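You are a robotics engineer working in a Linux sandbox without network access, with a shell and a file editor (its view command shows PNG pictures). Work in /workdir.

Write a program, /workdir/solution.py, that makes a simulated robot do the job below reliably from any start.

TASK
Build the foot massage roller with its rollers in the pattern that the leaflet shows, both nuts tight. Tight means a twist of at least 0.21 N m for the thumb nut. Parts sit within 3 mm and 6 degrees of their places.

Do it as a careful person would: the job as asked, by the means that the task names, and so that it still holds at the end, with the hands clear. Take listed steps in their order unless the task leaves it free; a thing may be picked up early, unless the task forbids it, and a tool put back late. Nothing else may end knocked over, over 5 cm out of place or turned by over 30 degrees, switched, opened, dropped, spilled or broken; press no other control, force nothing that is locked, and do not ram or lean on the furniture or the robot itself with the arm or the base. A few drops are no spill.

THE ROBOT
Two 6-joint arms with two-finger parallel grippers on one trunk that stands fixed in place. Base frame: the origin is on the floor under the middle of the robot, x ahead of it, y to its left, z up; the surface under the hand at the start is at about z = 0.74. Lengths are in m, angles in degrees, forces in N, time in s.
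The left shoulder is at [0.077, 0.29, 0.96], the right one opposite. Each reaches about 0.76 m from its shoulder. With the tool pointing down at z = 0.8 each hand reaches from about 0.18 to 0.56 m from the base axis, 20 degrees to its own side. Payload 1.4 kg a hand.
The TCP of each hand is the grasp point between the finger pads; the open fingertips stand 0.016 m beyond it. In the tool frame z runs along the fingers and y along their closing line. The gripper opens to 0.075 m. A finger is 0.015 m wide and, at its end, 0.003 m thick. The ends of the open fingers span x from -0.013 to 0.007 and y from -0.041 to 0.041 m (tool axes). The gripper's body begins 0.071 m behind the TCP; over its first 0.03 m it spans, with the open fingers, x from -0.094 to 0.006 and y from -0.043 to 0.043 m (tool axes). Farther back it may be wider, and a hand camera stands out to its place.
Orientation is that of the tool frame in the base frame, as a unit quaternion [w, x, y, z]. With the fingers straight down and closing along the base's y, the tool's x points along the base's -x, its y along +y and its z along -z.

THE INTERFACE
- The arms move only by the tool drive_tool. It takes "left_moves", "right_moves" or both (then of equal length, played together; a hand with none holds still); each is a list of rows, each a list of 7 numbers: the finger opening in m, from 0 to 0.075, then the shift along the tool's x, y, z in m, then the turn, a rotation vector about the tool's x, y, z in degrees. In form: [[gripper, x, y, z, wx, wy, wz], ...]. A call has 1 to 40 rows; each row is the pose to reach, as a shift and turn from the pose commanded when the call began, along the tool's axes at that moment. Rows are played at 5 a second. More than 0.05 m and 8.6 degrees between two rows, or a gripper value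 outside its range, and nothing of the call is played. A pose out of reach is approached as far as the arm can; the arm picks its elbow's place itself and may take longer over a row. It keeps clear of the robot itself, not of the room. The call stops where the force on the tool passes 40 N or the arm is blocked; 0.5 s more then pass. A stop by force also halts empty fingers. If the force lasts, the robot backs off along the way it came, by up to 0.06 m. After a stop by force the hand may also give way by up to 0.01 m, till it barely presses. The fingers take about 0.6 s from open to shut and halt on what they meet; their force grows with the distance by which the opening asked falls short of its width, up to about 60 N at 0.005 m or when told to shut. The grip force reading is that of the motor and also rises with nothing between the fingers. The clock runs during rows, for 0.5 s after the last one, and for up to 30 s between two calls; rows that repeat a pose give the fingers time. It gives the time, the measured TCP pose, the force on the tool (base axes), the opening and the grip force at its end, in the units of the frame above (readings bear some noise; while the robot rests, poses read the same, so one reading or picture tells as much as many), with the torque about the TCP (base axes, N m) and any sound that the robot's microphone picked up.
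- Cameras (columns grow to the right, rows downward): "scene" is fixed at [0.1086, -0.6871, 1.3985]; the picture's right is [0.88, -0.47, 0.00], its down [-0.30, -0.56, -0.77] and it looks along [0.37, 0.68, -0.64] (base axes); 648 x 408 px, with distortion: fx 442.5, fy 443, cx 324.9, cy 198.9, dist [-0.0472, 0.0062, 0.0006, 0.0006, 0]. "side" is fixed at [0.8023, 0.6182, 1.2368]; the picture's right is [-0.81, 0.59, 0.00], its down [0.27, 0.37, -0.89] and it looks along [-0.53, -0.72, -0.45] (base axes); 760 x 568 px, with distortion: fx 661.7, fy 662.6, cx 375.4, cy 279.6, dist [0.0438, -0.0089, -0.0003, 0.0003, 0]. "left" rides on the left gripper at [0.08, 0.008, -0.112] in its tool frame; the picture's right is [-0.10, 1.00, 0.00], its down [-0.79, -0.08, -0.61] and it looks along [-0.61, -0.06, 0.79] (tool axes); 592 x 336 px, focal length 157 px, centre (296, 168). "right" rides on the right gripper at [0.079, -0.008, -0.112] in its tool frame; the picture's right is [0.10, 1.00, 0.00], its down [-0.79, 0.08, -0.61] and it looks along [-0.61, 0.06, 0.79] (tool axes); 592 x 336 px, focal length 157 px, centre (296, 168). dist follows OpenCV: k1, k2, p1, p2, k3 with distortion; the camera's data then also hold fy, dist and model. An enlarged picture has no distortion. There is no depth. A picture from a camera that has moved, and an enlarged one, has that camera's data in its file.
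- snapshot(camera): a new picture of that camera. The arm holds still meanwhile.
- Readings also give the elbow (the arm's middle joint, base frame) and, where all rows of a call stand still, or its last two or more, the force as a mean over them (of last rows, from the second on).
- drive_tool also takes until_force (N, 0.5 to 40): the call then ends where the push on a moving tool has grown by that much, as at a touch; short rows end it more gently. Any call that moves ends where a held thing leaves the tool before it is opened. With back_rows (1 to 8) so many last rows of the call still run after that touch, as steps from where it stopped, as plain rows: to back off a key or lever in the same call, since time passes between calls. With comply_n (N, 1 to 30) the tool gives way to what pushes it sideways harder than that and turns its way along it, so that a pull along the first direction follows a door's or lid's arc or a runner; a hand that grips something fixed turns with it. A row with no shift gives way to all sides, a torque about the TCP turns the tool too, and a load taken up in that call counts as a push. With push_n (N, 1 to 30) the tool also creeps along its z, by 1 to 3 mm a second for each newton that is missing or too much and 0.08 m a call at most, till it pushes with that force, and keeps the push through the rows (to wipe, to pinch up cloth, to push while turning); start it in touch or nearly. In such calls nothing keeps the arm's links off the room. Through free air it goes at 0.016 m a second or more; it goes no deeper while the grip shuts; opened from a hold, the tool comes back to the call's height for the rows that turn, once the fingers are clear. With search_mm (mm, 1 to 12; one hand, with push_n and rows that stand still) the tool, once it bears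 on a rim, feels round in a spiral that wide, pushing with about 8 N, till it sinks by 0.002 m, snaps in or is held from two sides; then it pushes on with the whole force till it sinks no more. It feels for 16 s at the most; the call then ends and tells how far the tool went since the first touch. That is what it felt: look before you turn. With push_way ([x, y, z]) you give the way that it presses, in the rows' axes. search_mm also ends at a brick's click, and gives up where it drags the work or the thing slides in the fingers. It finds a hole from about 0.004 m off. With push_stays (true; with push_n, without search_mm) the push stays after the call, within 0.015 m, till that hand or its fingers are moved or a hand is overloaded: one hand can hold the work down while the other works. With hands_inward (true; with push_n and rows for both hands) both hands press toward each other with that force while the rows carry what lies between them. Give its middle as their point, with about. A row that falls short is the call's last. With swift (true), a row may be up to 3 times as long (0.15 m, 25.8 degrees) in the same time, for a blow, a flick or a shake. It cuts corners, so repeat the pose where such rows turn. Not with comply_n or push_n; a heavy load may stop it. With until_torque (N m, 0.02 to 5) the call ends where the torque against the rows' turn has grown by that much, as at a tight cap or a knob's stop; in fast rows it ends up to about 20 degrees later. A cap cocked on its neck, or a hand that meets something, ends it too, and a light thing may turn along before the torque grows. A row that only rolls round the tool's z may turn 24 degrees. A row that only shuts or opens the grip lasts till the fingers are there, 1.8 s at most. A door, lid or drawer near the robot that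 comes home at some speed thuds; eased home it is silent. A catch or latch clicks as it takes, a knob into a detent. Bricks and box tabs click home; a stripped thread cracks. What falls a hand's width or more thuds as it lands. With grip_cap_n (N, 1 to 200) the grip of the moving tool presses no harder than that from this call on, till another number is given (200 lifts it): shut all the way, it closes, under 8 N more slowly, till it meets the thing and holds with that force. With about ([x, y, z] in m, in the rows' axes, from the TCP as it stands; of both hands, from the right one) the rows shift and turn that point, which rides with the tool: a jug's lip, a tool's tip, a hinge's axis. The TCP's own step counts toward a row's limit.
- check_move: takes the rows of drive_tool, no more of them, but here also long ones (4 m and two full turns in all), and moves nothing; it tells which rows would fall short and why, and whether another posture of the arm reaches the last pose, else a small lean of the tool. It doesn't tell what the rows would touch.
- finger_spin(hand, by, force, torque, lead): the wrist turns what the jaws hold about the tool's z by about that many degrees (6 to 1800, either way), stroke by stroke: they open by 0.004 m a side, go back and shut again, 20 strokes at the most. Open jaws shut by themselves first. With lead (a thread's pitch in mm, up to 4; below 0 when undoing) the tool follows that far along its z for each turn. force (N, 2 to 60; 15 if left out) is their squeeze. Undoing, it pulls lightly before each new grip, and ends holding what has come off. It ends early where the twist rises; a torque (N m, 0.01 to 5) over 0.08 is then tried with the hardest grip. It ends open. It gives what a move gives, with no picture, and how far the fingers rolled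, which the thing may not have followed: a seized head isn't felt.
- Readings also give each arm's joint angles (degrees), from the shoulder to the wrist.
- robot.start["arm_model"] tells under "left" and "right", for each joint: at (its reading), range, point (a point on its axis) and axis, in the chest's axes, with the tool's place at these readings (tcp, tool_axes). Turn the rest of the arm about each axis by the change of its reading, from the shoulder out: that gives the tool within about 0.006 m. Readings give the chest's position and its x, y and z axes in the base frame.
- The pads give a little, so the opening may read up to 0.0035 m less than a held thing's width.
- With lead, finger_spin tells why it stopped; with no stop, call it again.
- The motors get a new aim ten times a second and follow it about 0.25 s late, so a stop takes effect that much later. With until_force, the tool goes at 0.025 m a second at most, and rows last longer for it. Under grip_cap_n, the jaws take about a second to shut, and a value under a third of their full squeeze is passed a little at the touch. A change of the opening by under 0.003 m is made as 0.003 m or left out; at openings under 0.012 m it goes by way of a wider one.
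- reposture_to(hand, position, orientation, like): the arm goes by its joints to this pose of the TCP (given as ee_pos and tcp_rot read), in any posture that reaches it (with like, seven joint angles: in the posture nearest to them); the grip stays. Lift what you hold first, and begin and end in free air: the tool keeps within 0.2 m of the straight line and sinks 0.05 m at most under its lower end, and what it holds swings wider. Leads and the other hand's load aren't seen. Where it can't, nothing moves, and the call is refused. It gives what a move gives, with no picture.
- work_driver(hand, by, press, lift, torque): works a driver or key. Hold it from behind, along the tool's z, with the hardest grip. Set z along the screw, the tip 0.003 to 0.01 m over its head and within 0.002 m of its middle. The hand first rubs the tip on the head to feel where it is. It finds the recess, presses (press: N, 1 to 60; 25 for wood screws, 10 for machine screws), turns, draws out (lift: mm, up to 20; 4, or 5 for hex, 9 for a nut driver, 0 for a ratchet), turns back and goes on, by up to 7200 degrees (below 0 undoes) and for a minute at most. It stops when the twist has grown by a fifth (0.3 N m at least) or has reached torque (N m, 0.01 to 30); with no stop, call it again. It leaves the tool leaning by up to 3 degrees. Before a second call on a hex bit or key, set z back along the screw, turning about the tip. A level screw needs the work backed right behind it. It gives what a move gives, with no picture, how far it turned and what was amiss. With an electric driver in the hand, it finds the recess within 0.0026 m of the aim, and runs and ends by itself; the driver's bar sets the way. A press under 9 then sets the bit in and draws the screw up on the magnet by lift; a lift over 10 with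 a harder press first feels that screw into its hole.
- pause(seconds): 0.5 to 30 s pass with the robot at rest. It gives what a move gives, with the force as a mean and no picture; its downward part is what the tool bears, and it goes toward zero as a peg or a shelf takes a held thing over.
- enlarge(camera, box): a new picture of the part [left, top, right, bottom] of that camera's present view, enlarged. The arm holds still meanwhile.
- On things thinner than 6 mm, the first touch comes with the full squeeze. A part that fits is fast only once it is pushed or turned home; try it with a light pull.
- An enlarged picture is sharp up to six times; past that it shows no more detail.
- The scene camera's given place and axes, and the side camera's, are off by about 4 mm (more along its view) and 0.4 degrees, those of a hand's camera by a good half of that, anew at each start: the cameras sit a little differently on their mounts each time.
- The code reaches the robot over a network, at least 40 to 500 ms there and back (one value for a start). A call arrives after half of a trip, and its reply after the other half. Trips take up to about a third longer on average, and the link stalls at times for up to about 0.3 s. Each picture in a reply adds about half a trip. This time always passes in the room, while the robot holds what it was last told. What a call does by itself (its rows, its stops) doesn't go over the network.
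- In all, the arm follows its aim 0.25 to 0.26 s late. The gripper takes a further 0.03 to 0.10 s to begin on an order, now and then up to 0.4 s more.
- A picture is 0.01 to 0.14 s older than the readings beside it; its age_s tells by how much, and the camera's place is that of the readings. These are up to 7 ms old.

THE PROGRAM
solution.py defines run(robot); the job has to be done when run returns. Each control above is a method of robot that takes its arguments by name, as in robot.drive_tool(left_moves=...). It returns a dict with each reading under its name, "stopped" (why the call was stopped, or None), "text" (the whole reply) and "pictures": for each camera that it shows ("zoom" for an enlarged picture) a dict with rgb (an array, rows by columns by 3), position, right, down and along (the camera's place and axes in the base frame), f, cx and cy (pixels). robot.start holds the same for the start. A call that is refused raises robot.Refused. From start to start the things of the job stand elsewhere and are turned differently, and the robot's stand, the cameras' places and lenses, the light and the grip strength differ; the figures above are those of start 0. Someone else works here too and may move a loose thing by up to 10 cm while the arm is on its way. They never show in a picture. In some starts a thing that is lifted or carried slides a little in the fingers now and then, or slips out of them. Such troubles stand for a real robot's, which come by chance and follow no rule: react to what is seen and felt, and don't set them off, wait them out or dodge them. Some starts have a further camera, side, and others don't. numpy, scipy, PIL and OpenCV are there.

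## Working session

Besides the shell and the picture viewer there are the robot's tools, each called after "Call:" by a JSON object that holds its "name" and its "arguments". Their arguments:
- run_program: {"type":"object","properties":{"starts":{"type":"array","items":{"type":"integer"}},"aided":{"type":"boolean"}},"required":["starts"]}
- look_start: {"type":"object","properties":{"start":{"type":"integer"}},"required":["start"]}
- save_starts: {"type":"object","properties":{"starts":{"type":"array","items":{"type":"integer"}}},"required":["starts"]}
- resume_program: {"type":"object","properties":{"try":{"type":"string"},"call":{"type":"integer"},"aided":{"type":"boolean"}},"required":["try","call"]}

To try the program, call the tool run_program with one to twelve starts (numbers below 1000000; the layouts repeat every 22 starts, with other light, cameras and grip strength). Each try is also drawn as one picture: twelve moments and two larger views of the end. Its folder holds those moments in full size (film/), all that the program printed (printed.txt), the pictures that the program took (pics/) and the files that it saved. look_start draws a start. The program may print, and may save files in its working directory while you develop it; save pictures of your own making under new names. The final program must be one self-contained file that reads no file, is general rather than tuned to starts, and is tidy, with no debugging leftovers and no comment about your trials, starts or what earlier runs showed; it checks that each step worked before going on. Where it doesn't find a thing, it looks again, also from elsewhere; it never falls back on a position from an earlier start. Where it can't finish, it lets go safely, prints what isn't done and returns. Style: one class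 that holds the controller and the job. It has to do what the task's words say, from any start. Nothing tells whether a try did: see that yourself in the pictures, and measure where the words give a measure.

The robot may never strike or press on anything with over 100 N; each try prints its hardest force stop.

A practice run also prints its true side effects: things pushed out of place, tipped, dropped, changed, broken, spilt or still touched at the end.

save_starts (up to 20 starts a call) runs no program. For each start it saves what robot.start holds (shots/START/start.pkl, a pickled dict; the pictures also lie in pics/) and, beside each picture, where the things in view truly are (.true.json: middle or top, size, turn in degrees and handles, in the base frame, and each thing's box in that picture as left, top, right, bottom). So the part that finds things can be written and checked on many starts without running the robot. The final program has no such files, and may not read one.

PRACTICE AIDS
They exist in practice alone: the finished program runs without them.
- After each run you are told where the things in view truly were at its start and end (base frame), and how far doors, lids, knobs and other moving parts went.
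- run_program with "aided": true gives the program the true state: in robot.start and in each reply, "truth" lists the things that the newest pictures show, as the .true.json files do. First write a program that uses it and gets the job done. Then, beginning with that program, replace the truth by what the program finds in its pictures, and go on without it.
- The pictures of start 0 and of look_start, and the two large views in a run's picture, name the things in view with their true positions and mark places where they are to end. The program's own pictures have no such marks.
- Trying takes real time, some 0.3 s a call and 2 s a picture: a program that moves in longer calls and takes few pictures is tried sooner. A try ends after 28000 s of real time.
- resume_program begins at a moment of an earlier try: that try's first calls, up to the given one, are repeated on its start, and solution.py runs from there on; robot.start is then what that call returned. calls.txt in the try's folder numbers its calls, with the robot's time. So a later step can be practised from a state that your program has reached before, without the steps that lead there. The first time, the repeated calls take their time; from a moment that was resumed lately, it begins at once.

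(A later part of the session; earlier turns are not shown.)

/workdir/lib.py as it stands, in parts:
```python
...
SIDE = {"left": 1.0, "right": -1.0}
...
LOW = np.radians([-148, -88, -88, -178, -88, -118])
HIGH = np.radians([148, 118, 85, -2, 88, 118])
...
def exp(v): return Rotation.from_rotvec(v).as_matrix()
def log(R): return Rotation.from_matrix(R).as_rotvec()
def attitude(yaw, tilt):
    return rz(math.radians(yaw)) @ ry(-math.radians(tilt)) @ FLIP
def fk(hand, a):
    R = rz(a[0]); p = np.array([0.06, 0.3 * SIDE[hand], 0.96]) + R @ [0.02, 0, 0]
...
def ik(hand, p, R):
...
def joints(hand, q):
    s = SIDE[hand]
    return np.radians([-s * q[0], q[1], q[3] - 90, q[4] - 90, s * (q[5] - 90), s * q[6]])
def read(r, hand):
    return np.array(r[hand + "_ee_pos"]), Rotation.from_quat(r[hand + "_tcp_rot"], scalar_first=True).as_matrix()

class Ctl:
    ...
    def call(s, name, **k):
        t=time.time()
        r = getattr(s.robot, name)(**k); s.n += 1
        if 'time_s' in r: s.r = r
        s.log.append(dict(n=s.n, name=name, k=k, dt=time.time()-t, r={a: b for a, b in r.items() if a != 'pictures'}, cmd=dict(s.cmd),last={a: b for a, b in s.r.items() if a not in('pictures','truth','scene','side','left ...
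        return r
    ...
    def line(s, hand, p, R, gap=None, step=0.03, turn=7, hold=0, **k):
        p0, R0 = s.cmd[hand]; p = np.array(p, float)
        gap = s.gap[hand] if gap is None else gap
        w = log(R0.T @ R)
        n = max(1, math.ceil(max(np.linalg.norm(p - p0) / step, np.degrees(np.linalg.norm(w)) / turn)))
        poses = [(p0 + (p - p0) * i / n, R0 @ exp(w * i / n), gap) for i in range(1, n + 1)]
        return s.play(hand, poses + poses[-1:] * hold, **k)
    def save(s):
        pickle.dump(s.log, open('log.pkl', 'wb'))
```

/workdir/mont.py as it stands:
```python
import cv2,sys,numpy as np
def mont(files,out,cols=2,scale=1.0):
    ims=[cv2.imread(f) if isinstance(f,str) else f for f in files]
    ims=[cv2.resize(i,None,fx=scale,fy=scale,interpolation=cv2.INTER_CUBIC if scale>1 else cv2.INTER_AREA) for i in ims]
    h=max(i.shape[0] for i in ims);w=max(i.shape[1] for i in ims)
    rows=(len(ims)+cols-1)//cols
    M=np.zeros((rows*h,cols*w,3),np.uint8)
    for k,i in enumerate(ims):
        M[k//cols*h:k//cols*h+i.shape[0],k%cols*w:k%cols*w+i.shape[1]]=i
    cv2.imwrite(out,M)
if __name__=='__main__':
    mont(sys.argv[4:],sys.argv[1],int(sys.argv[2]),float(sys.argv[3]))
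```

Call:
{"name": "run_program", "arguments": {"starts": [1,2,25], "aided": true}}

```text
start 1: the program ran to its end; ended at 5 s after 5 calls; force stops 0; side effects: none; picture: runs/004_start1/film.png
truly, at the start (base frame, m): roller axle middle [0.48, -0.17, 0.814], turned -90.0 degrees; roller axle middle [0.48, -0.218, 0.814], turned -90.0 degrees; roller axle middle [0.48, -0.266, 0.814], turned -90.0 degrees; roller axle middle [0.48, -0.314, 0.814], turned -90.0 degrees; ribbed roller middle [0.498, -0.024, 0.768], turned -148.0 degrees; fluted roller middle [0.21, 0.036, 0.754], turned 94.0 degrees; fluted roller middle [0.385, -0.212, 0.768], turned 75.0 degrees; ribbed roller middle [0.278, 0.15, 0.768], turned 9.0 degrees; knobbly roller middle [0.357, 0.142, 0.768], turned 100.0 degrees; knobbly roller middle [0.435, 0.14, 0.768], turned 26.0 degrees; knobbly roller middle [0.387, -0.333, 0.768], turned 36.0 degrees; knobbly roller middle [0.44, 0.281, 0.768], turned -45.0 degrees; ribbed roller middle [0.205, 0.215, 0.754], turned 89.0 degrees; fluted roller middle [0.506, 0.14, 0.768], turned 180.0 degrees; fluted roller middle [0.258, -0.192, 0.768], turned 124.0 degrees; ribbed roller middle [0.296, 0.262, 0.768], turned 112.0 degrees
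truly, at the end (base frame, m): roller axle middle [0.48, -0.17, 0.814], turned -90.0 degrees; roller axle middle [0.48, -0.218, 0.814], turned -90.0 degrees; roller axle middle [0.48, -0.266, 0.814], turned -90.0 degrees; roller axle middle [0.48, -0.314, 0.814], turned -90.0 degrees; ribbed roller middle [0.498, -0.024, 0.768], turned -148.0 degrees; fluted roller middle [0.21, 0.036, 0.754], turned 94.0 degrees; fluted roller middle [0.385, -0.212, 0.768], turned 75.0 degrees; ribbed roller middle [0.278, 0.15, 0.768], turned 9.0 degrees; knobbly roller middle [0.357, 0.142, 0.768], turned 100.0 degrees; knobbly roller middle [0.435, 0.14, 0.768], turned 26.0 degrees; knobbly roller middle [0.387, -0.333, 0.768], turned 36.0 degrees; knobbly roller middle [0.44, 0.281, 0.768], turned -45.0 degrees; ribbed roller middle [0.205, 0.215, 0.754], turned 89.0 degrees; fluted roller middle [0.506, 0.14, 0.768], turned 180.0 degrees; fluted roller middle [0.258, -0.192, 0.768], turned 124.0 degrees; ribbed roller middle [0.296, 0.262, 0.768], turned 112.0 degrees
4.731791257858276 [1.45, 1.38, 0.66, 0.59, 0.65] 1798955997.5186074

start 2: the program ran to its end; ended at 6 s after 5 calls; force stops 0; side effects: none; picture: runs/004_start2/film.png
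truly, at the start (base frame, m): roller axle middle [0.53, -0.07, 0.814], turned -90.0 degrees; roller axle middle [0.53, -0.118, 0.814], turned -90.0 degrees; roller axle middle [0.53, -0.166, 0.814], turned -90.0 degrees; roller axle middle [0.53, -0.214, 0.814], turned -90.0 degrees; ribbed roller middle [0.259, 0.233, 0.754], turned 98.0 degrees; fluted roller middle [0.48, 0.44, 0.754], turned 171.0 degrees; fluted roller middle [0.442, -0.119, 0.768], turned -109.0 degrees; ribbed roller middle [0.552, 0.341, 0.768], turned 144.0 degrees; knobbly roller middle [0.476, -0.057, 0.768], turned 125.0 degrees; knobbly roller middle [0.453, 0.367, 0.768], turned 94.0 degrees; knobbly roller middle [0.3, -0.216, 0.768], turned -166.0 degrees; knobbly roller middle [0.559, 0.444, 0.754], turned -175.0 degrees; ribbed roller middle [0.316, 0.436, 0.754], turned 7.0 degrees; fluted roller middle [0.26, 0.026, 0.754], turned 94.0 degrees; fluted roller middle [0.495, -0.228, 0.768], turned -110.0 degrees; ribbed roller middle [0.503, 0.241, 0.768], turned 76.0 degrees
truly, at the end (base frame, m): roller axle middle [0.53, -0.07, 0.814], turned -90.0 degrees; roller axle middle [0.53, -0.118, 0.814], turned -90.0 degrees; roller axle middle [0.53, -0.166, 0.814], turned -90.0 degrees; roller axle middle [0.53, -0.214, 0.814], turned -90.0 degrees; ribbed roller middle [0.259, 0.233, 0.754], turned 98.0 degrees; fluted roller middle [0.48, 0.44, 0.754], turned 171.0 degrees; fluted roller middle [0.442, -0.119, 0.768], turned -109.0 degrees; ribbed roller middle [0.552, 0.341, 0.768], turned 144.0 degrees; knobbly roller middle [0.476, -0.057, 0.768], turned 125.0 degrees; knobbly roller middle [0.453, 0.367, 0.768], turned 94.0 degrees; knobbly roller middle [0.3, -0.216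, 0.768], turned -166.0 degrees; knobbly roller middle [0.559, 0.444, 0.754], turned -175.0 degrees; ribbed roller middle [0.316, 0.436, 0.754], turned 7.0 degrees; fluted roller middle [0.26, 0.026, 0.754], turned 94.0 degrees; fluted roller middle [0.495, -0.228, 0.768], turned -110.0 degrees; ribbed roller middle [0.503, 0.241, 0.768], turned 76.0 degrees
5.828106164932251 [1.0, 2.73, 0.85, 0.6, 0.65] 1798955998.5110404

start 25: the program ran to its end; ended at 8 s after 5 calls; force stops 0; side effects: none; picture: runs/004_start25/film.png
truly, at the start (base frame, m): roller axle middle [0.53, -0.22, 0.814], turned -90.0 degrees; roller axle middle [0.53, -0.268, 0.814], turned -90.0 degrees; roller axle middle [0.53, -0.316, 0.814], turned -90.0 degrees; roller axle middle [0.53, -0.364, 0.814], turned -90.0 degrees; ribbed roller middle [0.483, 0.164, 0.768], turned -26.0 degrees; fluted roller middle [0.319, 0.257, 0.768], turned -60.0 degrees; fluted roller middle [0.431, -0.302, 0.768], turned -175.0 degrees; ribbed roller middle [0.316, 0.157, 0.768], turned -117.0 degrees; knobbly roller middle [0.547, 0.082, 0.768], turned -118.0 degrees; knobbly roller middle [0.49, 0.214, 0.768], turned 54.0 degrees; knobbly roller middle [0.427, -0.351, 0.768], turned -177.0 degrees; knobbly roller middle [0.527, 0.296, 0.754], turned 1.0 degrees; ribbed roller middle [0.36, 0.206, 0.768], turned 102.0 degrees; fluted roller middle [0.471, 0.063, 0.768], turned 0.0 degrees; fluted roller middle [0.45, -0.236, 0.768], turned -90.0 degrees; ribbed roller middle [0.371, 0.254, 0.768], turned -115.0 degrees
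truly, at the end (base frame, m): roller axle middle [0.53, -0.22, 0.814], turned -90.0 degrees; roller axle middle [0.53, -0.268, 0.814], turned -90.0 degrees; roller axle middle [0.53, -0.316, 0.814], turned -90.0 degrees; roller axle middle [0.53, -0.364, 0.814], turned -90.0 degrees; ribbed roller middle [0.483, 0.164, 0.768], turned -26.0 degrees; fluted roller middle [0.319, 0.257, 0.768], turned -60.0 degrees; fluted roller middle [0.431, -0.302, 0.768], turned -175.0 degrees; ribbed roller middle [0.316, 0.157, 0.768], turned -117.0 degrees; knobbly roller middle [0.547, 0.082, 0.768], turned -118.0 degrees; knobbly roller middle [0.49, 0.214, 0.768], turned 54.0 degrees; knobbly roller middle [0.427, -0.351, 0.768], turned -177.0 degrees; knobbly roller middle [0.527, 0.296, 0.754], turned 1.0 degrees; ribbed roller middle [0.36, 0.206, 0.768], turned 102.0 degrees; fluted roller middle [0.471, 0.063, 0.768], turned 0.0 degrees; fluted roller middle [0.45, -0.236, 0.768], turned -90.0 degrees; ribbed roller middle [0.371, 0.254, 0.768], turned -115.0 degrees
7.379139423370361 [1.71, 2.77, 1.07, 0.97, 0.86] 1798955998.6889164
```

```bash
cd /workdir; ls runs runs/*25
```

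```text
runs:
003_start0
004_start1
004_start2
004_start25

runs/004_start25:
calls.txt
film
film.png
log.pkl
pics
printed.txt
solution.py
```

```bash
cd /workdir; python3 mont.py tmp/m1.png 3 1.0 $(for s in 1 2 25; do echo runs/004_start$s/pics/003_right.png runs/004_start$s/pics/004_zoom.png runs/004_start$s/pics/005_scene.png; done); ls runs/004_start1/pics
```

```text
000_left.json
000_left.png
000_right.json
000_right.png
000_scene.json
000_scene.png
000_side.json
000_side.png
003_right.json
003_right.png
004_zoom.json
004_zoom.png
005_scene.json
005_scene.png[ WARN:0@0.046] global loadsave.cpp:275 findDecoder imread_('runs/004_start2/pics/003_right.png'): can't open/read file: check file path/integrity
[ WARN:0@0.046] global loadsave.cpp:275 findDecoder imread_('runs/004_start2/pics/004_zoom.png'): can't open/read file: check file path/integrity
[ WARN:0@0.046] global loadsave.cpp:275 findDecoder imread_('runs/004_start2/pics/005_scene.png'): can't open/read file: check file path/integrity
[ WARN:0@0.046] global loadsave.cpp:275 findDecoder imread_('runs/004_start25/pics/003_right.png'): can't open/read file: check file path/integrity
[ WARN:0@0.046] global loadsave.cpp:275 findDecoder imread_('runs/004_start25/pics/004_zoom.png'): can't open/read file: check file path/integrity
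[ WARN:0@0.046] global loadsave.cpp:275 findDecoder imread_('runs/004_start25/pics/005_scene.png'): can't open/read file: check file path/integrity
Traceback (most recent call last):
  File "/workdir/mont.py", line 12, in <module>
    mont(sys.argv[4:],sys.argv[1],int(sys.argv[2]),float(sys.argv[3]))
    ~~~~^^^^^^^^^^^^^^^^^^^^^^^^^^^^^^^^^^^^^^^^^^^^^^^^^^^^^^^^^^^^^^
  File "/workdir/mont.py", line 4, in mont
    ims=[cv2.resize(i,None,fx=scale,fy=scale,interpolation=cv2.INTER_CUBIC if scale>1 else cv2.INTER_AREA) for i in ims]
         ~~~~~~~~~~^^^^^^^^^^^^^^^^^^^^^^^^^^^^^^^^^^^^^^^^^^^^^^^^^^^^^^^^^^^^^^^^^^^^^^^^^^^^^^^^^^^^^^^
cv2.error: OpenCV(4.12.0) /io/opencv/modules/imgproc/src/resize.cpp:4208: error: (-215:Assertion failed) !ssize.empty() in function 'resize'
```

View /workdir/tmp/m1.png

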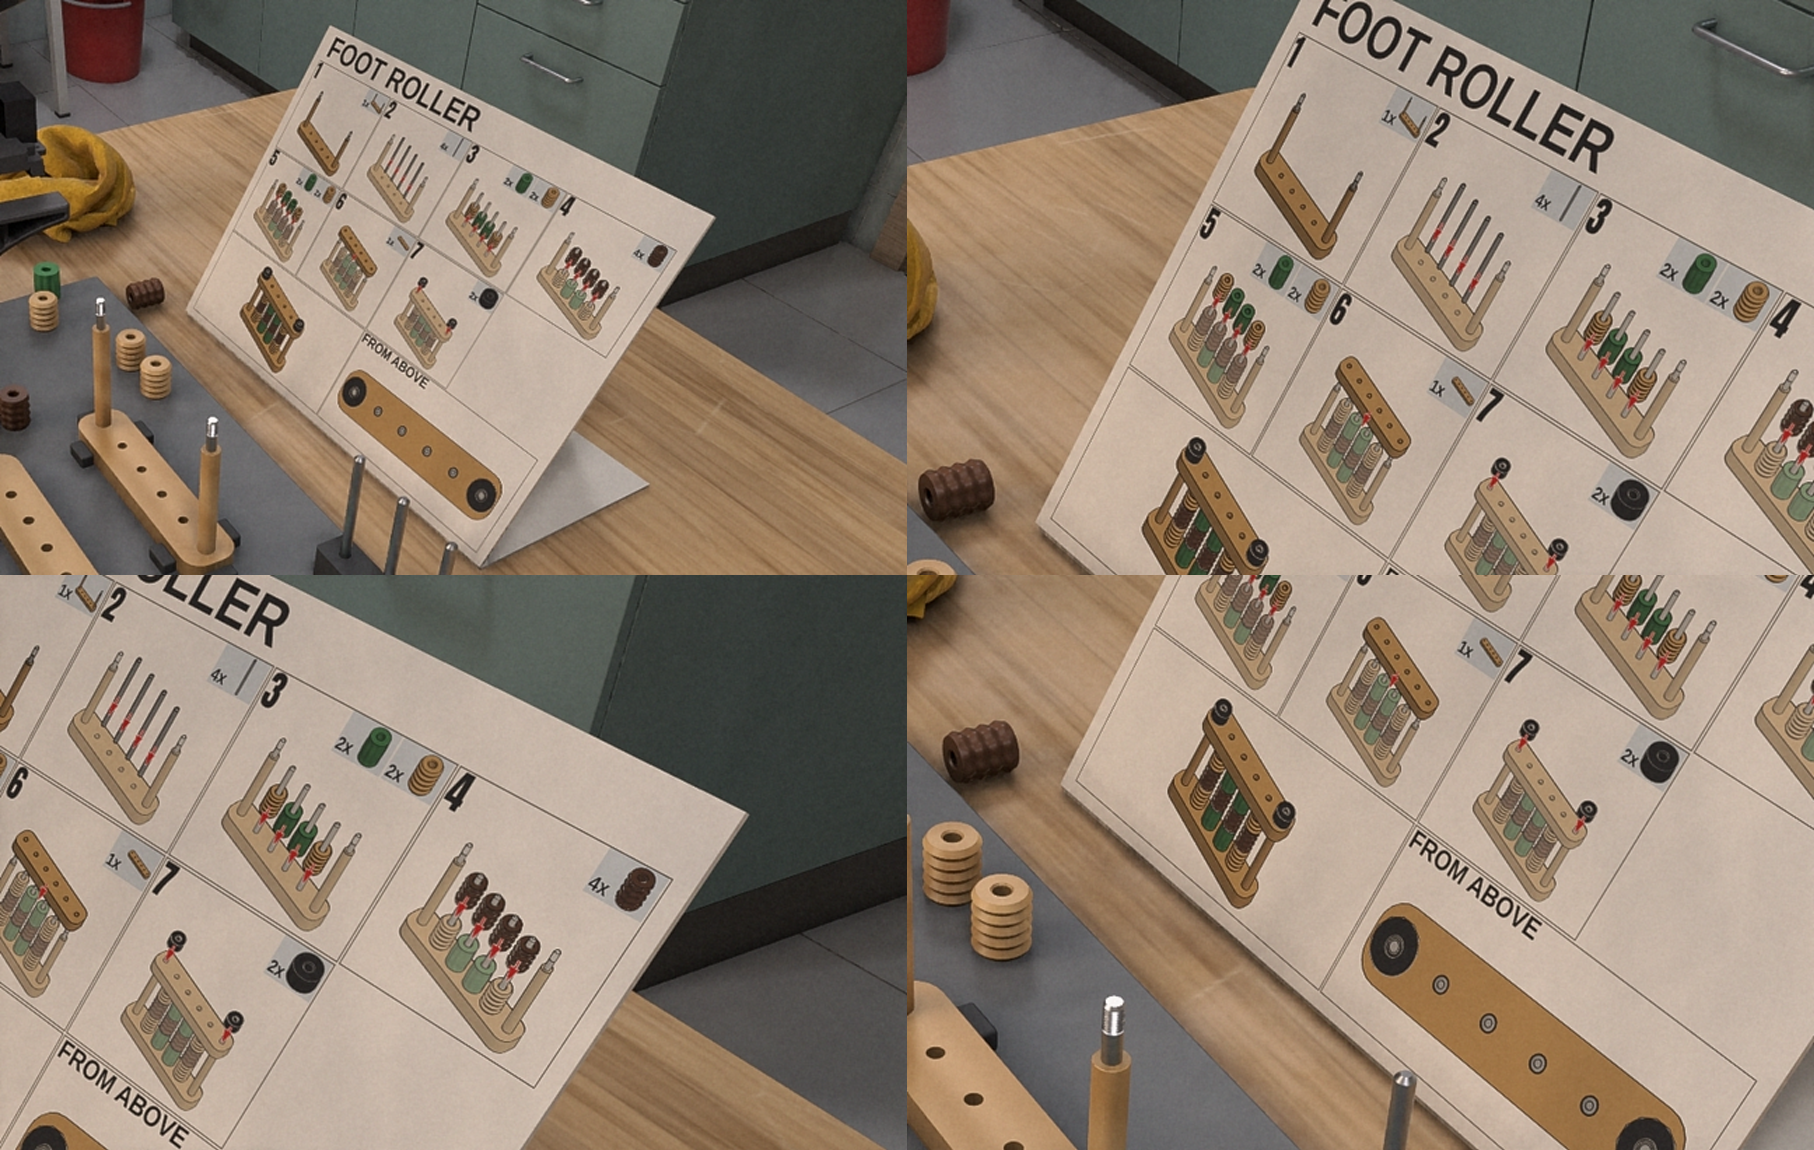

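```bash
cd /workdir; ls runs/004_start2 runs/004_start2/pics; df -h . | tail -1; python3 mont.py tmp/m1.png 3 1.0 $(for s in 1; do echo runs/004_start$s/pics/003_right.png runs/004_start$s/pics/004_zoom.png runs/004_start$s/pics/005_scene.png; done)
```

```text
runs/004_start2:
calls.txt
film
film.png
log.pkl
pics
printed.txt
solution.py

runs/004_start2/pics:
000_left.json
000_left.png
000_right.json
000_right.png
000_scene.json
000_scene.png
000_side.json
000_side.png
004_right.json
004_right.png
005_zoom.json
005_zoom.png
006_scene.json
006_scene.png
/dev/vda        252G  1.5G   80G   2% /
```

View /workdir/tmp/m1.png

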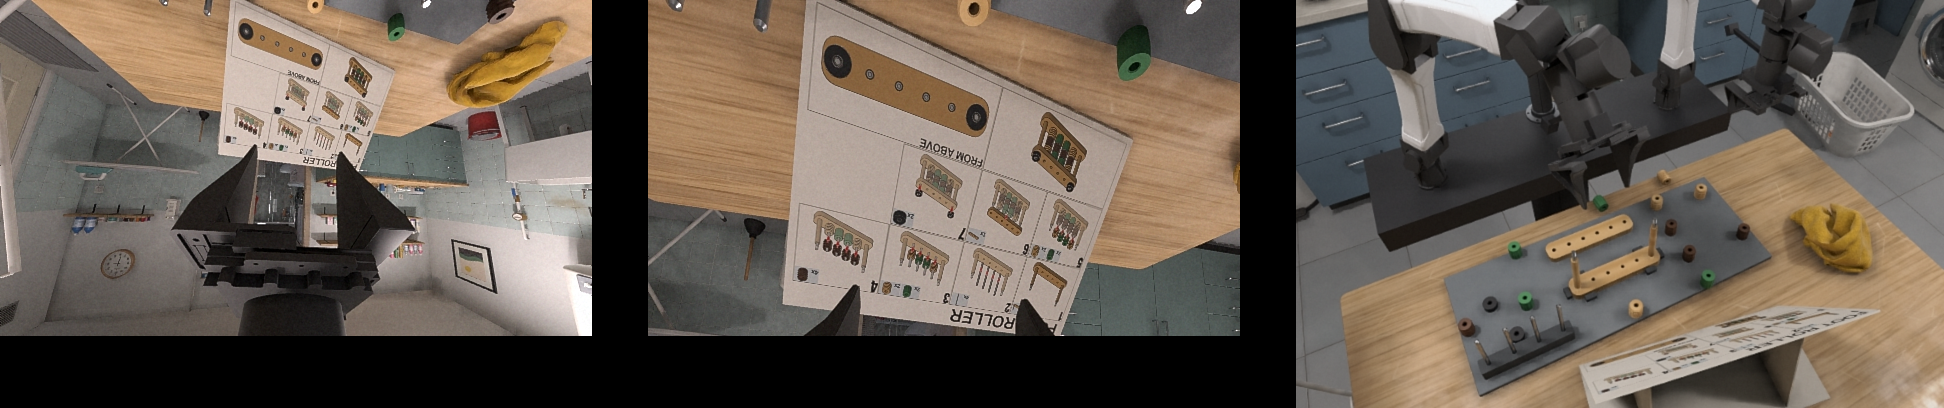

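```bash
cd /workdir; python3 - <<'E'
s=open('lib.py').read()
s=s.replace("""        return r
    def rows""","""        for c,p in r.get('pictures',{}).items():
            q=dict(p); q['png']=cv2.imencode('.png',q.pop('rgb')[...,::-1])[1]; s.log[-1]['pic']=q
        return r
    def rows""")
open('lib.py','w').write(s)
E
cat > e2.py <<'E'
def run(robot):
    t0=time.time()
    c=Ctl(robot)
    T=robot.start['truth']
    ax=[t['centre'] for t in T if 'axle' in t['name']]
    x0,y0=ax[0][0]-0.08,max(a[1] for a in ax)+0.15
    rng=np.random.default_rng(1)
    park={'left':[0.25,0.45,1.03],'right':[0.25,-0.45,1.03]}
    for h in SIDE: c.line(h,park[h],attitude(0,0))
    for cam in ('scene','side'):
        p=robot.start['pictures'][cam]
        for P in [(x0,y0+.07,.82),(x0,y0-.07,.82),(x0-.08,y0,.77),(x0+.08,y0-.22,.81),(x0-.08,y0-.25,.76),(x0-.08,y0+.27,.76),(x0+.07,y0+.27,.76)]:
            d=np.array(P)-p['position']; z=d@p['along']; u=p['cx']+p['f']*d@p['right']/z; v=p['cy']+p['f']*d@p['down']/z; r=p['f']*.09/z
            try: c.call('enlarge',camera=cam,box=[int(u-r),int(v-r),int(u+r),int(v+r)])
            except robot.Refused as e: print(e)
    for h in SIDE:
        n=0
        while n<22:
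            yaw=-SIDE[h]*rng.uniform(-35,75); tilt=rng.uniform(-15,40)
            R=attitude(yaw,tilt)
            aim=np.array([x0-.03,y0+SIDE[h]*rng.uniform(0,.1),.77])
            d=R@[-0.33,0,.94]
            cam=aim-d*rng.uniform(.26,.36)
            p=cam-R@[.08,0,-.112]
            a=ik(h,p,R)
            if a is None or (a<LOW+.1).any() or (a>HIGH-.1).any() or p[2]<.94 or cam[2]<.97 or cam[0]<.19 or p[0]>x0+.08: continue
            n+=1
            c.line(h,p,R,hold=2)
            c.call('enlarge',camera=h,box=[148,0,444,168])
        # same pose from different sides
        R=attitude(-SIDE[h]*25,10); p=np.array([x0-.02,y0,.95])
        for d in np.r_[np.eye(3),-np.eye(3)]:
            c.line(h,p+.02*d,R); c.line(h,p,R,hold=2)
            c.call('enlarge',camera=h,box=[148,0,444,168])
        for d in np.r_[np.eye(3),-np.eye(3)]:
            c.line(h,p,R@exp(d*.12)); c.line(h,p,R,hold=2)
            c.call('enlarge',camera=h,box=[148,0,444,168])
        for k in range(3):
            for d in [1,2,3,4,5,6,5,4,3,2,1,0,-1,-2,-3,-2,-1,0]:
                c.line(h,p+np.eye(3)[k]*d*.0015,R)
        for g in (0.075,0.05,0.028,0.008,0.0):
            c.line(h,p,R,gap=g,hold=3)
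            c.call('snapshot',camera=h)
            c.call('enlarge',camera=h,box=[222,120,370,204])
        c.line(h,park[h],attitude(0,0),gap=.075)
    print(time.time()-t0)
    c.save()
E
cat lib.py e2.py > solution.py
```

```text
(no output)
```

Call:
{"name": "run_program", "arguments": {"starts": [0,3], "aided": true}}

```text
start 0: the program ran to its end; ended at 324 s after 316 calls; force stops 0; side effects: none; picture: runs/005_start0/film.png
truly, at the start (base frame, m): roller axle middle [0.53, -0.22, 0.814], turned -90.0 degrees; roller axle middle [0.53, -0.268, 0.814], turned -90.0 degrees; roller axle middle [0.53, -0.316, 0.814], turned -90.0 degrees; roller axle middle [0.53, -0.364, 0.814], turned -90.0 degrees; ribbed roller middle [0.478, 0.2, 0.768], turned 120.0 degrees; fluted roller middle [0.299, 0.296, 0.754], turned -176.0 degrees; fluted roller middle [0.333, -0.257, 0.768], turned 62.0 degrees; ribbed roller middle [0.522, 0.054, 0.768], turned -93.0 degrees; knobbly roller middle [0.344, 0.223, 0.768], turned -3.0 degrees; knobbly roller middle [0.392, 0.073, 0.768], turned 34.0 degrees; knobbly roller middle [0.386, -0.361, 0.768], turned 177.0 degrees; knobbly roller middle [0.591, 0.201, 0.754], turned -93.0 degrees; ribbed roller middle [0.34, 0.158, 0.768], turned -90.0 degrees; fluted roller middle [0.503, 0.247, 0.768], turned -5.0 degrees; fluted roller middle [0.45, -0.236, 0.768], turned -90.0 degrees; ribbed roller middle [0.522, 0.102, 0.768], turned -12.0 degrees
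truly, at the end (base frame, m): roller axle middle [0.53, -0.22, 0.814], turned -90.0 degrees; roller axle middle [0.53, -0.268, 0.814], turned -90.0 degrees; roller axle middle [0.53, -0.316, 0.814], turned -90.0 degrees; roller axle middle [0.53, -0.364, 0.814], turned -90.0 degrees; ribbed roller middle [0.478, 0.2, 0.768], turned 120.0 degrees; fluted roller middle [0.299, 0.296, 0.754], turned -176.0 degrees; fluted roller middle [0.333, -0.257, 0.768], turned 62.0 degrees; ribbed roller middle [0.522, 0.054, 0.768], turned -93.0 degrees; knobbly roller middle [0.344, 0.223, 0.768], turned -3.0 degrees; knobbly roller middle [0.392, 0.073, 0.768], turned 34.0 degrees; knobbly roller middle [0.386, -0.361, 0.768], turned 177.0 degrees; knobbly roller middle [0.591, 0.201, 0.754], turned -93.0 degrees; ribbed roller middle [0.34, 0.158, 0.768], turned -90.0 degrees; fluted roller middle [0.503, 0.247, 0.768], turned -5.0 degrees; fluted roller middle [0.45, -0.236, 0.768], turned -90.0 degrees; ribbed roller middle [0.522, 0.102, 0.768], turned -12.0 degrees
255.1880178451538

start 3: the program ran to its end; ended at 255 s after 316 calls; force stops 0; side effects: none; picture: runs/005_start3/film.png
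truly, at the start (base frame, m): roller axle middle [0.53, -0.22, 0.814], turned -90.0 degrees; roller axle middle [0.53, -0.268, 0.814], turned -90.0 degrees; roller axle middle [0.53, -0.316, 0.814], turned -90.0 degrees; roller axle middle [0.53, -0.364, 0.814], turned -90.0 degrees; ribbed roller middle [0.483, 0.164, 0.768], turned -26.0 degrees; fluted roller middle [0.319, 0.257, 0.768], turned -60.0 degrees; fluted roller middle [0.431, -0.302, 0.768], turned -175.0 degrees; ribbed roller middle [0.316, 0.157, 0.768], turned -117.0 degrees; knobbly roller middle [0.547, 0.082, 0.768], turned -118.0 degrees; knobbly roller middle [0.49, 0.214, 0.768], turned 54.0 degrees; knobbly roller middle [0.427, -0.351, 0.768], turned -177.0 degrees; knobbly roller middle [0.527, 0.296, 0.754], turned 1.0 degrees; ribbed roller middle [0.36, 0.206, 0.768], turned 102.0 degrees; fluted roller middle [0.471, 0.063, 0.768], turned 0.0 degrees; fluted roller middle [0.45, -0.236, 0.768], turned -90.0 degrees; ribbed roller middle [0.371, 0.254, 0.768], turned -115.0 degrees
truly, at the end (base frame, m): roller axle middle [0.53, -0.22, 0.814], turned -90.0 degrees; roller axle middle [0.53, -0.268, 0.814], turned -90.0 degrees; roller axle middle [0.53, -0.316, 0.814], turned -90.0 degrees; roller axle middle [0.53, -0.364, 0.814], turned -90.0 degrees; ribbed roller middle [0.483, 0.164, 0.768], turned -26.0 degrees; fluted roller middle [0.319, 0.257, 0.768], turned -60.0 degrees; fluted roller middle [0.431, -0.302, 0.768], turned -175.0 degrees; ribbed roller middle [0.316, 0.157, 0.768], turned -117.0 degrees; knobbly roller middle [0.547, 0.082, 0.768], turned -118.0 degrees; knobbly roller middle [0.49, 0.214, 0.768], turned 54.0 degrees; knobbly roller middle [0.427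, -0.351, 0.768], turned -177.0 degrees; knobbly roller middle [0.527, 0.296, 0.754], turned 1.0 degrees; ribbed roller middle [0.36, 0.206, 0.768], turned 102.0 degrees; fluted roller middle [0.471, 0.063, 0.768], turned 0.0 degrees; fluted roller middle [0.45, -0.236, 0.768], turned -90.0 degrees; ribbed roller middle [0.371, 0.254, 0.768], turned -115.0 degrees
225.45017766952515
```

```bash
cd /workdir; cat > dev.py <<'E'
from lib import *
from mont import mont
np.set_printoptions(precision=4,suppress=True,linewidth=200)
def load(run):
    L=pickle.load(open(f'runs/{run}/log.pkl','rb'))
    return L
def img(l): return cv2.imdecode(l['pic']['png'],1)
E
cat > tmp/a.py <<'E'
from dev import *
np.set_printoptions(precision=2)
L=load('005_start0')
prev=None
for h in ['left']:
  k=0
  for l in L:
    if l['name']=='drive_tool' and h+'_moves' in l['k']:
        p,R=l['cmd'][h]; q,Q=read(l['r'],h); a=ik(h,p,R); b=joints(h,l['r'][h+'_joint angles'])
        k+=1
        if k<16 or 24<k<38 or 46<k<68 or 83<k<102: print(l['n'],(q-p)*1e3,'jerr',np.degrees(b-a),'move',np.degrees(a-prev).round(1) if prev is not None else '',l['r'][h+'_wrist_force'])
        prev=a
E
PYTHONPATH=. python3 tmp/a.py
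```

```text
Traceback (most recent call last):
  File "/workdir/tmp/a.py", line 1, in <module>
    from dev import *
  File "/workdir/dev.py", line 1, in <module>
    from lib import *
  File "/workdir/lib.py", line 2, in <module>
    import cv2
ModuleNotFoundError: No module named 'cv2'
```

```bash
cd /workdir; echo $PYTHONPATH; cat > py <<'E'
#!/bin/bash
PYTHONPATH=$PYTHONPATH:/workdir exec python3 "$@"
E
chmod +x py; ./py tmp/a.py
```

```text
1 [-2.   0.3 -0.4] jerr [-0.16 -1.08  1.14 -0.86  0.8   0.46] move  [-3.4, -3.3, -3.3]
17 [-3.89  3.39 -1.96] jerr [ 0.28 -0.51  0.86  0.34 -0.59 -0.16] move [-77.2  -1.8  22.4 -47.9   5.1  42.4] [-1.2, 2.4, -0.9]
19 [-0.53 -0.01  2.65] jerr [-0.22 -0.92  0.89 -0.8   0.6   0.46] move [  5.7  28.1 -41.1  27.9  -9.2 -27.8] [-4.2, 3.4, -1.5]
21 [ 0.53 -0.4   3.79] jerr [ 0.13 -0.87  0.69 -0.74 -0.34 -0.5 ] move [-16.7  15.2 -21.9  15.1  23.5  96.3] [-0.8, 4.2, -1.5]
23 [ 1.31 -1.63 -5.56] jerr [-0.29  0.8  -0.03 -0.45  0.69  0.63] move [ 17.2 -12.2  18.6 -11.2 -19.2 -76.8] [3.4, -2.8, 1.3]
25 [-0.1  -0.06  3.57] jerr [ 0.24 -1.22  1.3  -1.13 -0.73 -0.78] move [ -3.6   8.6 -10.5   4.    4.5  33.9] [-3.8, 3.6, -1.4]
27 [2.53 2.03 0.92] jerr [ 0.23 -0.42  0.43 -0.48  0.48  0.43] move [ -1.8   0.2  -9.1   6.2  -5.3 -38.8] [2.9, -3.2, 1.1]
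29 [-0.61  0.   -4.49] jerr [-0.26  0.82 -0.23  0.16  0.5   0.55] move [  9.9 -22.5  42.5 -27.3  -6.9 -19.9] [2.7, -2.3, 1.2]
31 [-0.03  0.06  2.31] jerr [ 0.21 -0.73  0.7  -0.6  -0.49 -0.41] move [ -5.7  20.7 -33.7  23.7   8.9  36.1] [-5.5, 4.7, -2.8]
33 [-0.89  0.59 -5.52] jerr [ 0.17  0.98 -0.27  0.4  -0.71 -0.69] move [ -5.6  -7.1  14.2 -13.3   4.5  12.5] [3.1, -2.1, 0.8]
35 [-0.37  0.29 -4.95] jerr [ 0.16  1.08 -0.62  0.58 -0.63 -0.66] move [-5.2 -7.4 10.8 -7.1  5.8 10.2] [2.5, -3.1, 0.8]
37 [ 0.15 -0.06  3.24] jerr [-0.19 -0.95  0.81 -0.78  0.48  0.29] move [  7.7  14.  -25.8  18.7 -11.3 -32.6] [-3.5, 3.5, -1.7]
39 [-0.62  0.35 -3.67] jerr [-0.15  0.79 -0.42  0.53  0.59  0.55] move [  0.7 -15.9  22.4 -12.9  -0.9  -4.4] [2.2, -2.3, 1.2]
41 [ 1.95 -2.28 -0.71] jerr [ 0.2   0.47 -0.42 -0.31 -0.44 -0.54] move [-10.6  -5.5  14.   -6.2  21.   57.9] [2.3, -1.7, 0.9]
43 [-0.6   0.2  -1.29] jerr [-0.28  0.46 -0.27  0.4   0.65  0.66] move [ 12.  -22.1  26.9 -20.5 -17.3 -50.3] [1.7, -2.3, 1.0]Traceback (most recent call last):
  File "/workdir/tmp/a.py", line 11, in <module>
    if k<16 or 24<k<38 or 46<k<68 or 83<k<102: print(l['n'],(q-p)*1e3,'jerr',np.degrees(b-a),'move',np.degrees(a-prev).round(1) if prev is not None else '',l['r'][h+'_wrist_force'])
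                                                                                        ~^~
TypeError: unsupported operand type(s) for -: 'float' and 'NoneType'
```

```bash
cd /workdir; sed -i "s/\['left'\]/['right']/" tmp/a.py; sed -i "s/k<16 or //" tmp/a.py; ./py tmp/a.py
```

```text
212 [-0.3 -2.5 -7.4] jerr [-0.15  1.03 -0.04  0.25 -0.25  0.25] move [ 1.3 -5.8 10.  -4.1 -0.2 -1.3] [5.9, 2.8, 1.5]
214 [-0.2 -1.2  7.3] jerr [-0.06 -1.83  1.48 -0.97  0.02  0.33] move [ 2.1  3.6 -6.   2.5 -0.4 -2.1] [-7.2, -4.5, -3.5]
215 [-1.5  0.9 -9.1] jerr [ 0.25  1.43 -0.24  0.35 -0.25 -0.45] move [-2.1 -3.6  6.  -2.5  0.4  2.1] [2.5, 1.9, 0.7]
217 [-0.9  1.  -4.8] jerr [ 0.25  0.24  0.69 -0.4  -0.25 -0.35] move [ 0.   1.1 -6.4  5.3  0.   0. ] [-1.7, -1.4, -1.8]
218 [-1.7  0.9 -5.7] jerr [ 0.25  0.93 -0.24  0.45 -0.25 -0.45] move [ 0.  -1.1  6.4 -5.3  0.   0. ] [4.9, 3.6, 1.7]
220 [ 0.6 -2.6 -5. ] jerr [-0.23  0.83 -0.22  0.39 -0.11  0.31] move [ 1.4 -4.9  8.  -3.  -0.2 -1.4] [6.4, 3.8, 1.5]
221 [-1.6  1.2  3. ] jerr [ 0.35 -0.87  0.86 -0.55 -0.25 -0.35] move [-1.4  4.9 -8.   3.   0.2  1.4] [-4.7, -2.4, -2.6]
223 [-0.5 -1.2 -8.1] jerr [ 0.07  1.36 -0.33  0.54 -0.53 -0.44] move [-2.2 -3.   5.  -2.   0.4  2.2] [5.8, 3.7, 1.1]
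224 [ 1.8 -2.3  5.8] jerr [-0.25 -1.17  0.66 -0.55 -0.25  0.35] move [ 2.2  3.  -5.   2.  -0.4 -2.2] [-3.6, -2.4, -0.8]
226 [ 1.4 -2.4  7.4] jerr [-0.25 -0.72 -0.54  0.5  -0.25  0.35] move [ 0.  -0.4  5.3 -4.9  0.   0. ] [1.7, 0.4, 2.0]
227 [ 0.7 -3.1  2.7] jerr [-0.25 -0.77  0.76 -0.35 -0.25  0.35] move [ 0.   0.4 -5.3  4.9  0.   0. ] [-4.5, -3.9, -2.0]
229 [ 0.3 -1.1  3.7] jerr [-0.35 -0.92  0.61 -0.5   0.47  0.4 ] move [ 2.5  1.4 -2.   1.8 -7.2 -2.6] [1.5, 0.9, 0.8]
230 [ 0.5  0.1 -1. ] jerr [ 0.15  0.33 -0.34  0.15 -0.55 -0.35] move [-2.5 -1.4  2.  -1.8  7.2  2.6] [2.2, 1.6, 1.0]
245 [-0.7  0.   3.6] jerr [ 0.05 -0.57  0.06  0.05 -0.05  0.35] move [-0.7 -0.1  0.2 -0.1  0.1 -6.2] [-1.3, -0.9, -0.1]
247 [-2.  -0.3  3.1] jerr [ 0.15 -0.87  0.72 -0.22 -0.07  0.25] move [-0.1  0.4 -0.7  0.3  0.   0.1] [-0.6, -0.3, -0.7]
248 [-1.9 -0.1  2.8] jerr [ 0.15 -1.07  1.1  -0.49 -0.08  0.15] move [-0.1  0.4 -0.7  0.3  0.   0.1] [-5.7, -2.9, -2.1]
249 [-1.7  0.   2.5] jerr [ 0.15 -1.18  1.28 -0.76 -0.1   0.05] move [-0.1  0.4 -0.7  0.3  0.   0.1] [-5.5, -2.8, -2.4]
250 [-0.3  0.1  2.6] jerr [ 0.15 -0.99  1.08 -0.84 -0.12 -0.04] move [-0.1  0.4 -0.7  0.3  0.   0.1] [-4.7, -3.4, -2.6]
251 [-0.8  0.1  2.9] jerr [ 0.15 -1.01  0.99 -0.63 -0.23 -0.04] move [-0.1  0.4 -0.7  0.3  0.   0.1] [-8.2, -5.8, -2.3]
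252 [-1.3  0.2  2.9] jerr [ 0.15 -1.04  1.11 -0.73 -0.15 -0.14] move [-0.1  0.4 -0.7  0.3  0.   0.1] [-7.7, -4.6, -3.4]
253 [0.4 0.4 3.3] jerr [ 0.05 -0.61  0.29 -0.43 -0.23 -0.04] move [ 0.1 -0.4  0.7 -0.3 -0.  -0.1] [-2.2, -2.6, -1.2]
254 [1.8 0.6 3.4] jerr [ 0.05 -0.19 -0.42 -0.04 -0.22  0.06] move [ 0.1 -0.4  0.7 -0.3 -0.  -0.1] [1.3, 0.7, 1.6]
255 [-0.7 -0.7 -2.5] jerr [ 0.05  0.22  0.18  0.14 -0.2   0.05] move [ 0.1 -0.4  0.7 -0.3 -0.  -0.1] [-3.6, -1.6, -2.2]
256 [ 0.8 -0.7 -2. ] jerr [-0.05  0.53 -0.5   0.41 -0.18  0.15] move [ 0.1 -0.4  0.7 -0.3 -0.  -0.1] [6.3, 3.5, 2.8]
257 [ 0.6 -1.1 -4.8] jerr [-0.05  1.03 -0.58  0.48 -0.17  0.25] move [ 0.1 -0.4  0.7 -0.3 -0.  -0.1] [4.5, 2.1, 1.1]
258 [ 0.  -1.8 -6.2] jerr [-0.15  1.03 -0.14  0.35 -0.15  0.35] move [ 0.1 -0.4  0.7 -0.3 -0.  -0.1] [5.2, 3.4, 0.9]
259 [ 0.1 -2.4 -5.6] jerr [-0.25  1.02 -0.49  0.61 -0.13  0.44] move [ 0.1 -0.4  0.7 -0.3 -0.  -0.1] [4.4, 3.7, 1.4]
260 [ 0.3 -2.9 -6.5] jerr [-0.25  1.01 -0.24  0.36 -0.11  0.44] move [ 0.1 -0.4  0.6 -0.3 -0.  -0.1] [0.3, -0.3, -0.1]
261 [ 1.  -2.  -6.1] jerr [-0.25  1.19 -0.47  0.41 -0.1   0.44] move [ 0.1 -0.4  0.6 -0.2 -0.  -0.1] [6.9, 3.2, 2.1]
262 [-0.4 -2.3 -6.3] jerr [-0.15  0.81  0.16  0.16 -0.11  0.34] move [-0.1  0.4 -0.6  0.2  0.   0.1] [2.5, 1.3, 0.1]
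263 [-1.5 -2.7 -6.6] jerr [-0.15  0.42  0.71 -0.09 -0.03  0.24] move [-0.1  0.4 -0.6  0.3  0.   0.1] [-4.3, -2.4, -3.3]
264 [-0.5 -1.8 -3.9] jerr [-0.15  0.13  0.76 -0.35 -0.15  0.15] move [-0.1  0.4 -0.7  0.3  0.   0.1] [-7.1, -4.3, -3.6]
265 [ 0.  -2.5 -2.6] jerr [-0.21 -0.22  0.97 -0.52 -0.12  0.31] move [ 0.2  0.2 -0.4  0.2 -0.  -0.2] [-1.9, -1.9, -1.3]
266 [ 1.  -2.4  0.1] jerr [-0.27 -0.47  0.69 -0.49 -0.09  0.47] move [ 0.2  0.2 -0.4  0.2 -0.  -0.2] [-3.7, -1.8, -1.9]
283 [-0.5 -1.5 -6.6] jerr [-0.05  0.57  0.6  -0.23 -0.15  0.05] move [ 0.   0.1 -0.4  0.4  0.   0. ] [-2.8, -1.2, -2.5]
284 [ 0.2 -1.2 -6.4] jerr [-0.15  0.41  0.74 -0.52 -0.15  0.05] move [ 0.   0.1 -0.4  0.4  0.   0. ] [-1.2, -1.5, -1.8]
285 [ 0.2 -1.4 -7.4] jerr [-0.15  0.45  0.99 -0.7  -0.15  0.05] move [ 0.   0.1 -0.5  0.4  0.   0. ] [-4.6, -3.0, -3.2]
286 [-0.2 -1.4 -6.2] jerr [-0.15  0.28  0.85 -0.49 -0.15  0.05] move [ 0.   0.1 -0.5  0.4  0.   0. ] [-3.8, -3.0, -4.2]
287 [ 0.4 -1.3 -4.9] jerr [-0.15  0.31  0.71 -0.49 -0.15  0.05] move [ 0.   0.1 -0.5  0.4  0.   0. ] [-4.7, -2.8, -2.3]
288 [ 1.3 -1.2 -3.2] jerr [-0.15  0.13  0.58 -0.58 -0.05  0.05] move [ 0.   0.1 -0.5  0.4  0.   0. ] [3.0, 2.2, 0.5]
289 [ 0.9 -0.5 -2. ] jerr [-0.15  0.21  0.01 -0.19 -0.15  0.05] move [ 0.  -0.1  0.5 -0.4  0.   0. ] [-1.8, -0.5, -0.6]
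290 [ 0.8 -0.1 -0.6] jerr [-0.05  0.38 -0.45  0.21 -0.15  0.05] move [ 0.  -0.1  0.5 -0.4  0.   0. ] [1.2, 0.8, 1.3]
291 [ 0.4 -0.9 -0.9] jerr [-0.15  0.35 -0.41  0.4  -0.15  0.05] move [ 0.  -0.1  0.5 -0.4  0.   0. ] [3.6, 2.3, 1.4]
292 [ 0.6 -0.5 -0.2] jerr [-0.05  0.41 -0.66  0.58 -0.15  0.05] move [ 0.  -0.1  0.5 -0.4  0.   0. ] [4.7, 1.9, 1.7]
293 [-0.3 -1.7 -2.9] jerr [-0.15  0.57 -0.2   0.47 -0.15  0.05] move [ 0.  -0.1  0.4 -0.4  0.   0. ] [-1.1, -0.8, -0.4]
294 [ 0.2 -1.1 -1.6] jerr [-0.15  0.53 -0.54  0.55 -0.15  0.05] move [ 0.  -0.1  0.4 -0.4  0.   0. ] [3.7, 1.5, 1.3]
295 [-0.2 -1.1 -2.7] jerr [-0.05  0.58 -0.37  0.43 -0.15  0.05] move [ 0.  -0.1  0.4 -0.4  0.   0. ] [3.8, 2.9, 1.0]
296 [ 0.3 -1.1 -3.2] jerr [-0.05  0.63 -0.4   0.4  -0.15  0.05] move [ 0.  -0.   0.4 -0.4  0.   0. ] [4.5, 2.4, 1.6]
297 [ 0.4 -1.5 -3.4] jerr [-0.15  0.78 -0.42  0.47 -0.15  0.05] move [ 0.  -0.   0.4 -0.4  0.   0. ] [3.5, 1.1, 0.8]
298 [ 0.  -1.  -4.7] jerr [-0.05  0.63  0.    0.1  -0.15  0.05] move [ 0.   0.  -0.4  0.4  0.   0. ] [2.0, 1.2, 1.2]
299 [ 0.2 -1.3 -6.3] jerr [-0.15  0.58  0.43 -0.27 -0.15  0.05] move [ 0.   0.  -0.4  0.4  0.   0. ] [0.4, -0.6, -0.1]
300 [-0.5 -1.4 -7.5] jerr [-0.05  0.53  0.86 -0.55 -0.15  0.05] move [ 0.   0.1 -0.4  0.4  0.   0. ] [0.1, -0.8, -1.9]
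```

```bash
cd /workdir; cat > tmp/a.py <<'E'
from dev import *
L=load('005_start0')
P=[l for l in L if 'pic' in l]
print([(l['n'],l['k']['camera'][0]) for l in P])
D={l['n']:l for l in P}
mont([img(D[n]) for n in (18,22,30,42,173,177,183,213,231,302,303,309,312,314,315)],'tmp/m1.png',3)
E
./py tmp/a.py
```

```text
[(3, 's'), (4, 's'), (5, 's'), (6, 's'), (7, 's'), (8, 's'), (9, 's'), (10, 's'), (11, 's'), (12, 's'), (13, 's'), (14, 's'), (15, 's'), (16, 's'), (18, 'l'), (20, 'l'), (22, 'l'), (24, 'l'), (26, 'l'), (28, 'l'), (30, 'l'), (32, 'l'), (34, 'l'), (36, 'l'), (38, 'l'), (40, 'l'), (42, 'l'), (44, 'l'), (46, 'l'), (48, 'l'), (50, 'l'), (52, 'l'), (54, 'l'), (56, 'l'), (58, 'l'), (60, 'l'), (63, 'l'), (66, 'l'), (69, 'l'), (72, 'l'), (75, 'l'), (78, 'l'), (81, 'l'), (84, 'l'), (87, 'l'), (90, 'l'), (93, 'l'), (96, 'l'), (152, 'l'), (153, 'l'), (155, 'l'), (156, 'l'), (158, 'l'), (159, 'l'), (161, 'l'), (162, 'l'), (164, 'l'), (165, 'l'), (168, 'r'), (170, 'r'), (172, 'r'), (174, 'r'), (176, 'r'), (178, 'r'), (180, 'r'), (182, 'r'), (184, 'r'), (186, 'r'), (188, 'r'), (190, 'r'), (192, 'r'), (194, 'r'), (196, 'r'), (198, 'r'), (200, 'r'), (202, 'r'), (204, 'r'), (206, 'r'), (208, 'r'), (210, 'r'), (213, 'r'), (216, 'r'), (219, 'r'), (222, 'r'), (225, 'r'), (228, 'r'), (231, 'r'), (234, 'r'), (237, 'r'), (240, 'r'), (243, 'r'), (246, 'r'), (302, 'r'), (303, 'r'), (305, 'r'), (306, 'r'), (308, 'r'), (309, 'r'), (311, 'r'), (312, 'r'), (314, 'r'), (315, 'r')]Traceback (most recent call last):
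  File "/workdir/tmp/a.py", line 6, in <module>
    mont([img(D[n]) for n in (18,22,30,42,173,177,183,213,231,302,303,309,312,314,315)],'tmp/m1.png',3)
              ~^^^
KeyError: 173
```

View /workdir/tmp/m1.png

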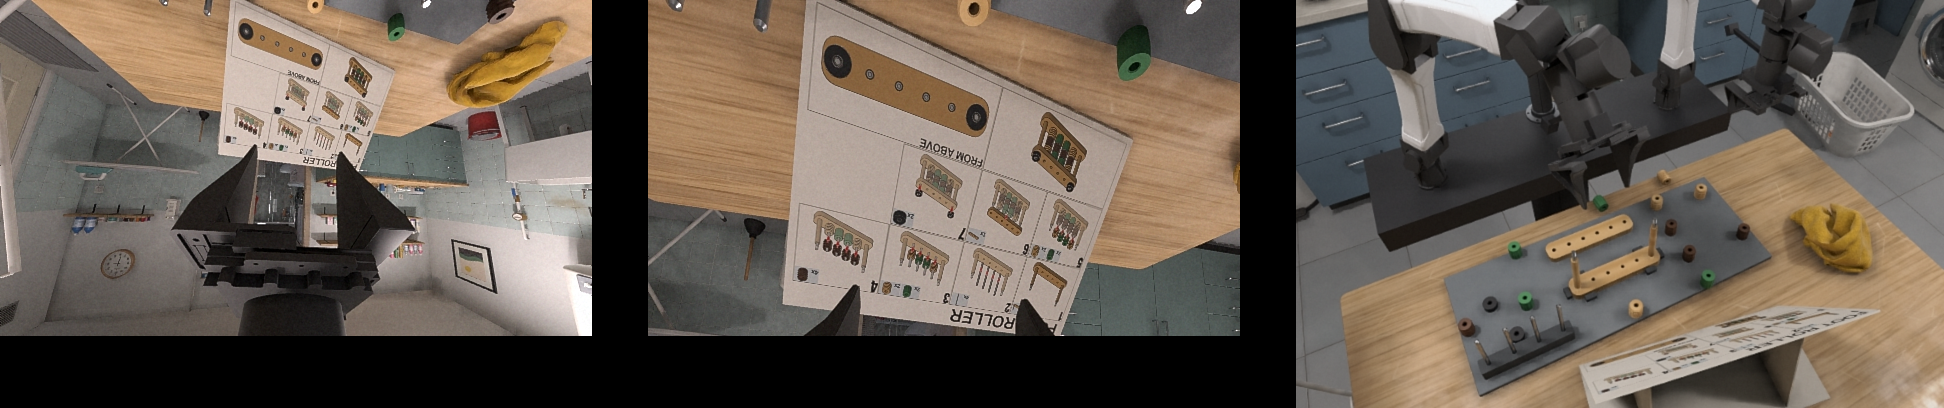

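```bash
cd /workdir; rm tmp/m1.png; sed -i 's/173,177,183,213,231,302,303,309,312,314,315/174,178,213,303,309,312,314,315/; /^print/d' tmp/a.py; ./py tmp/a.py
```

```text
(no output)
```

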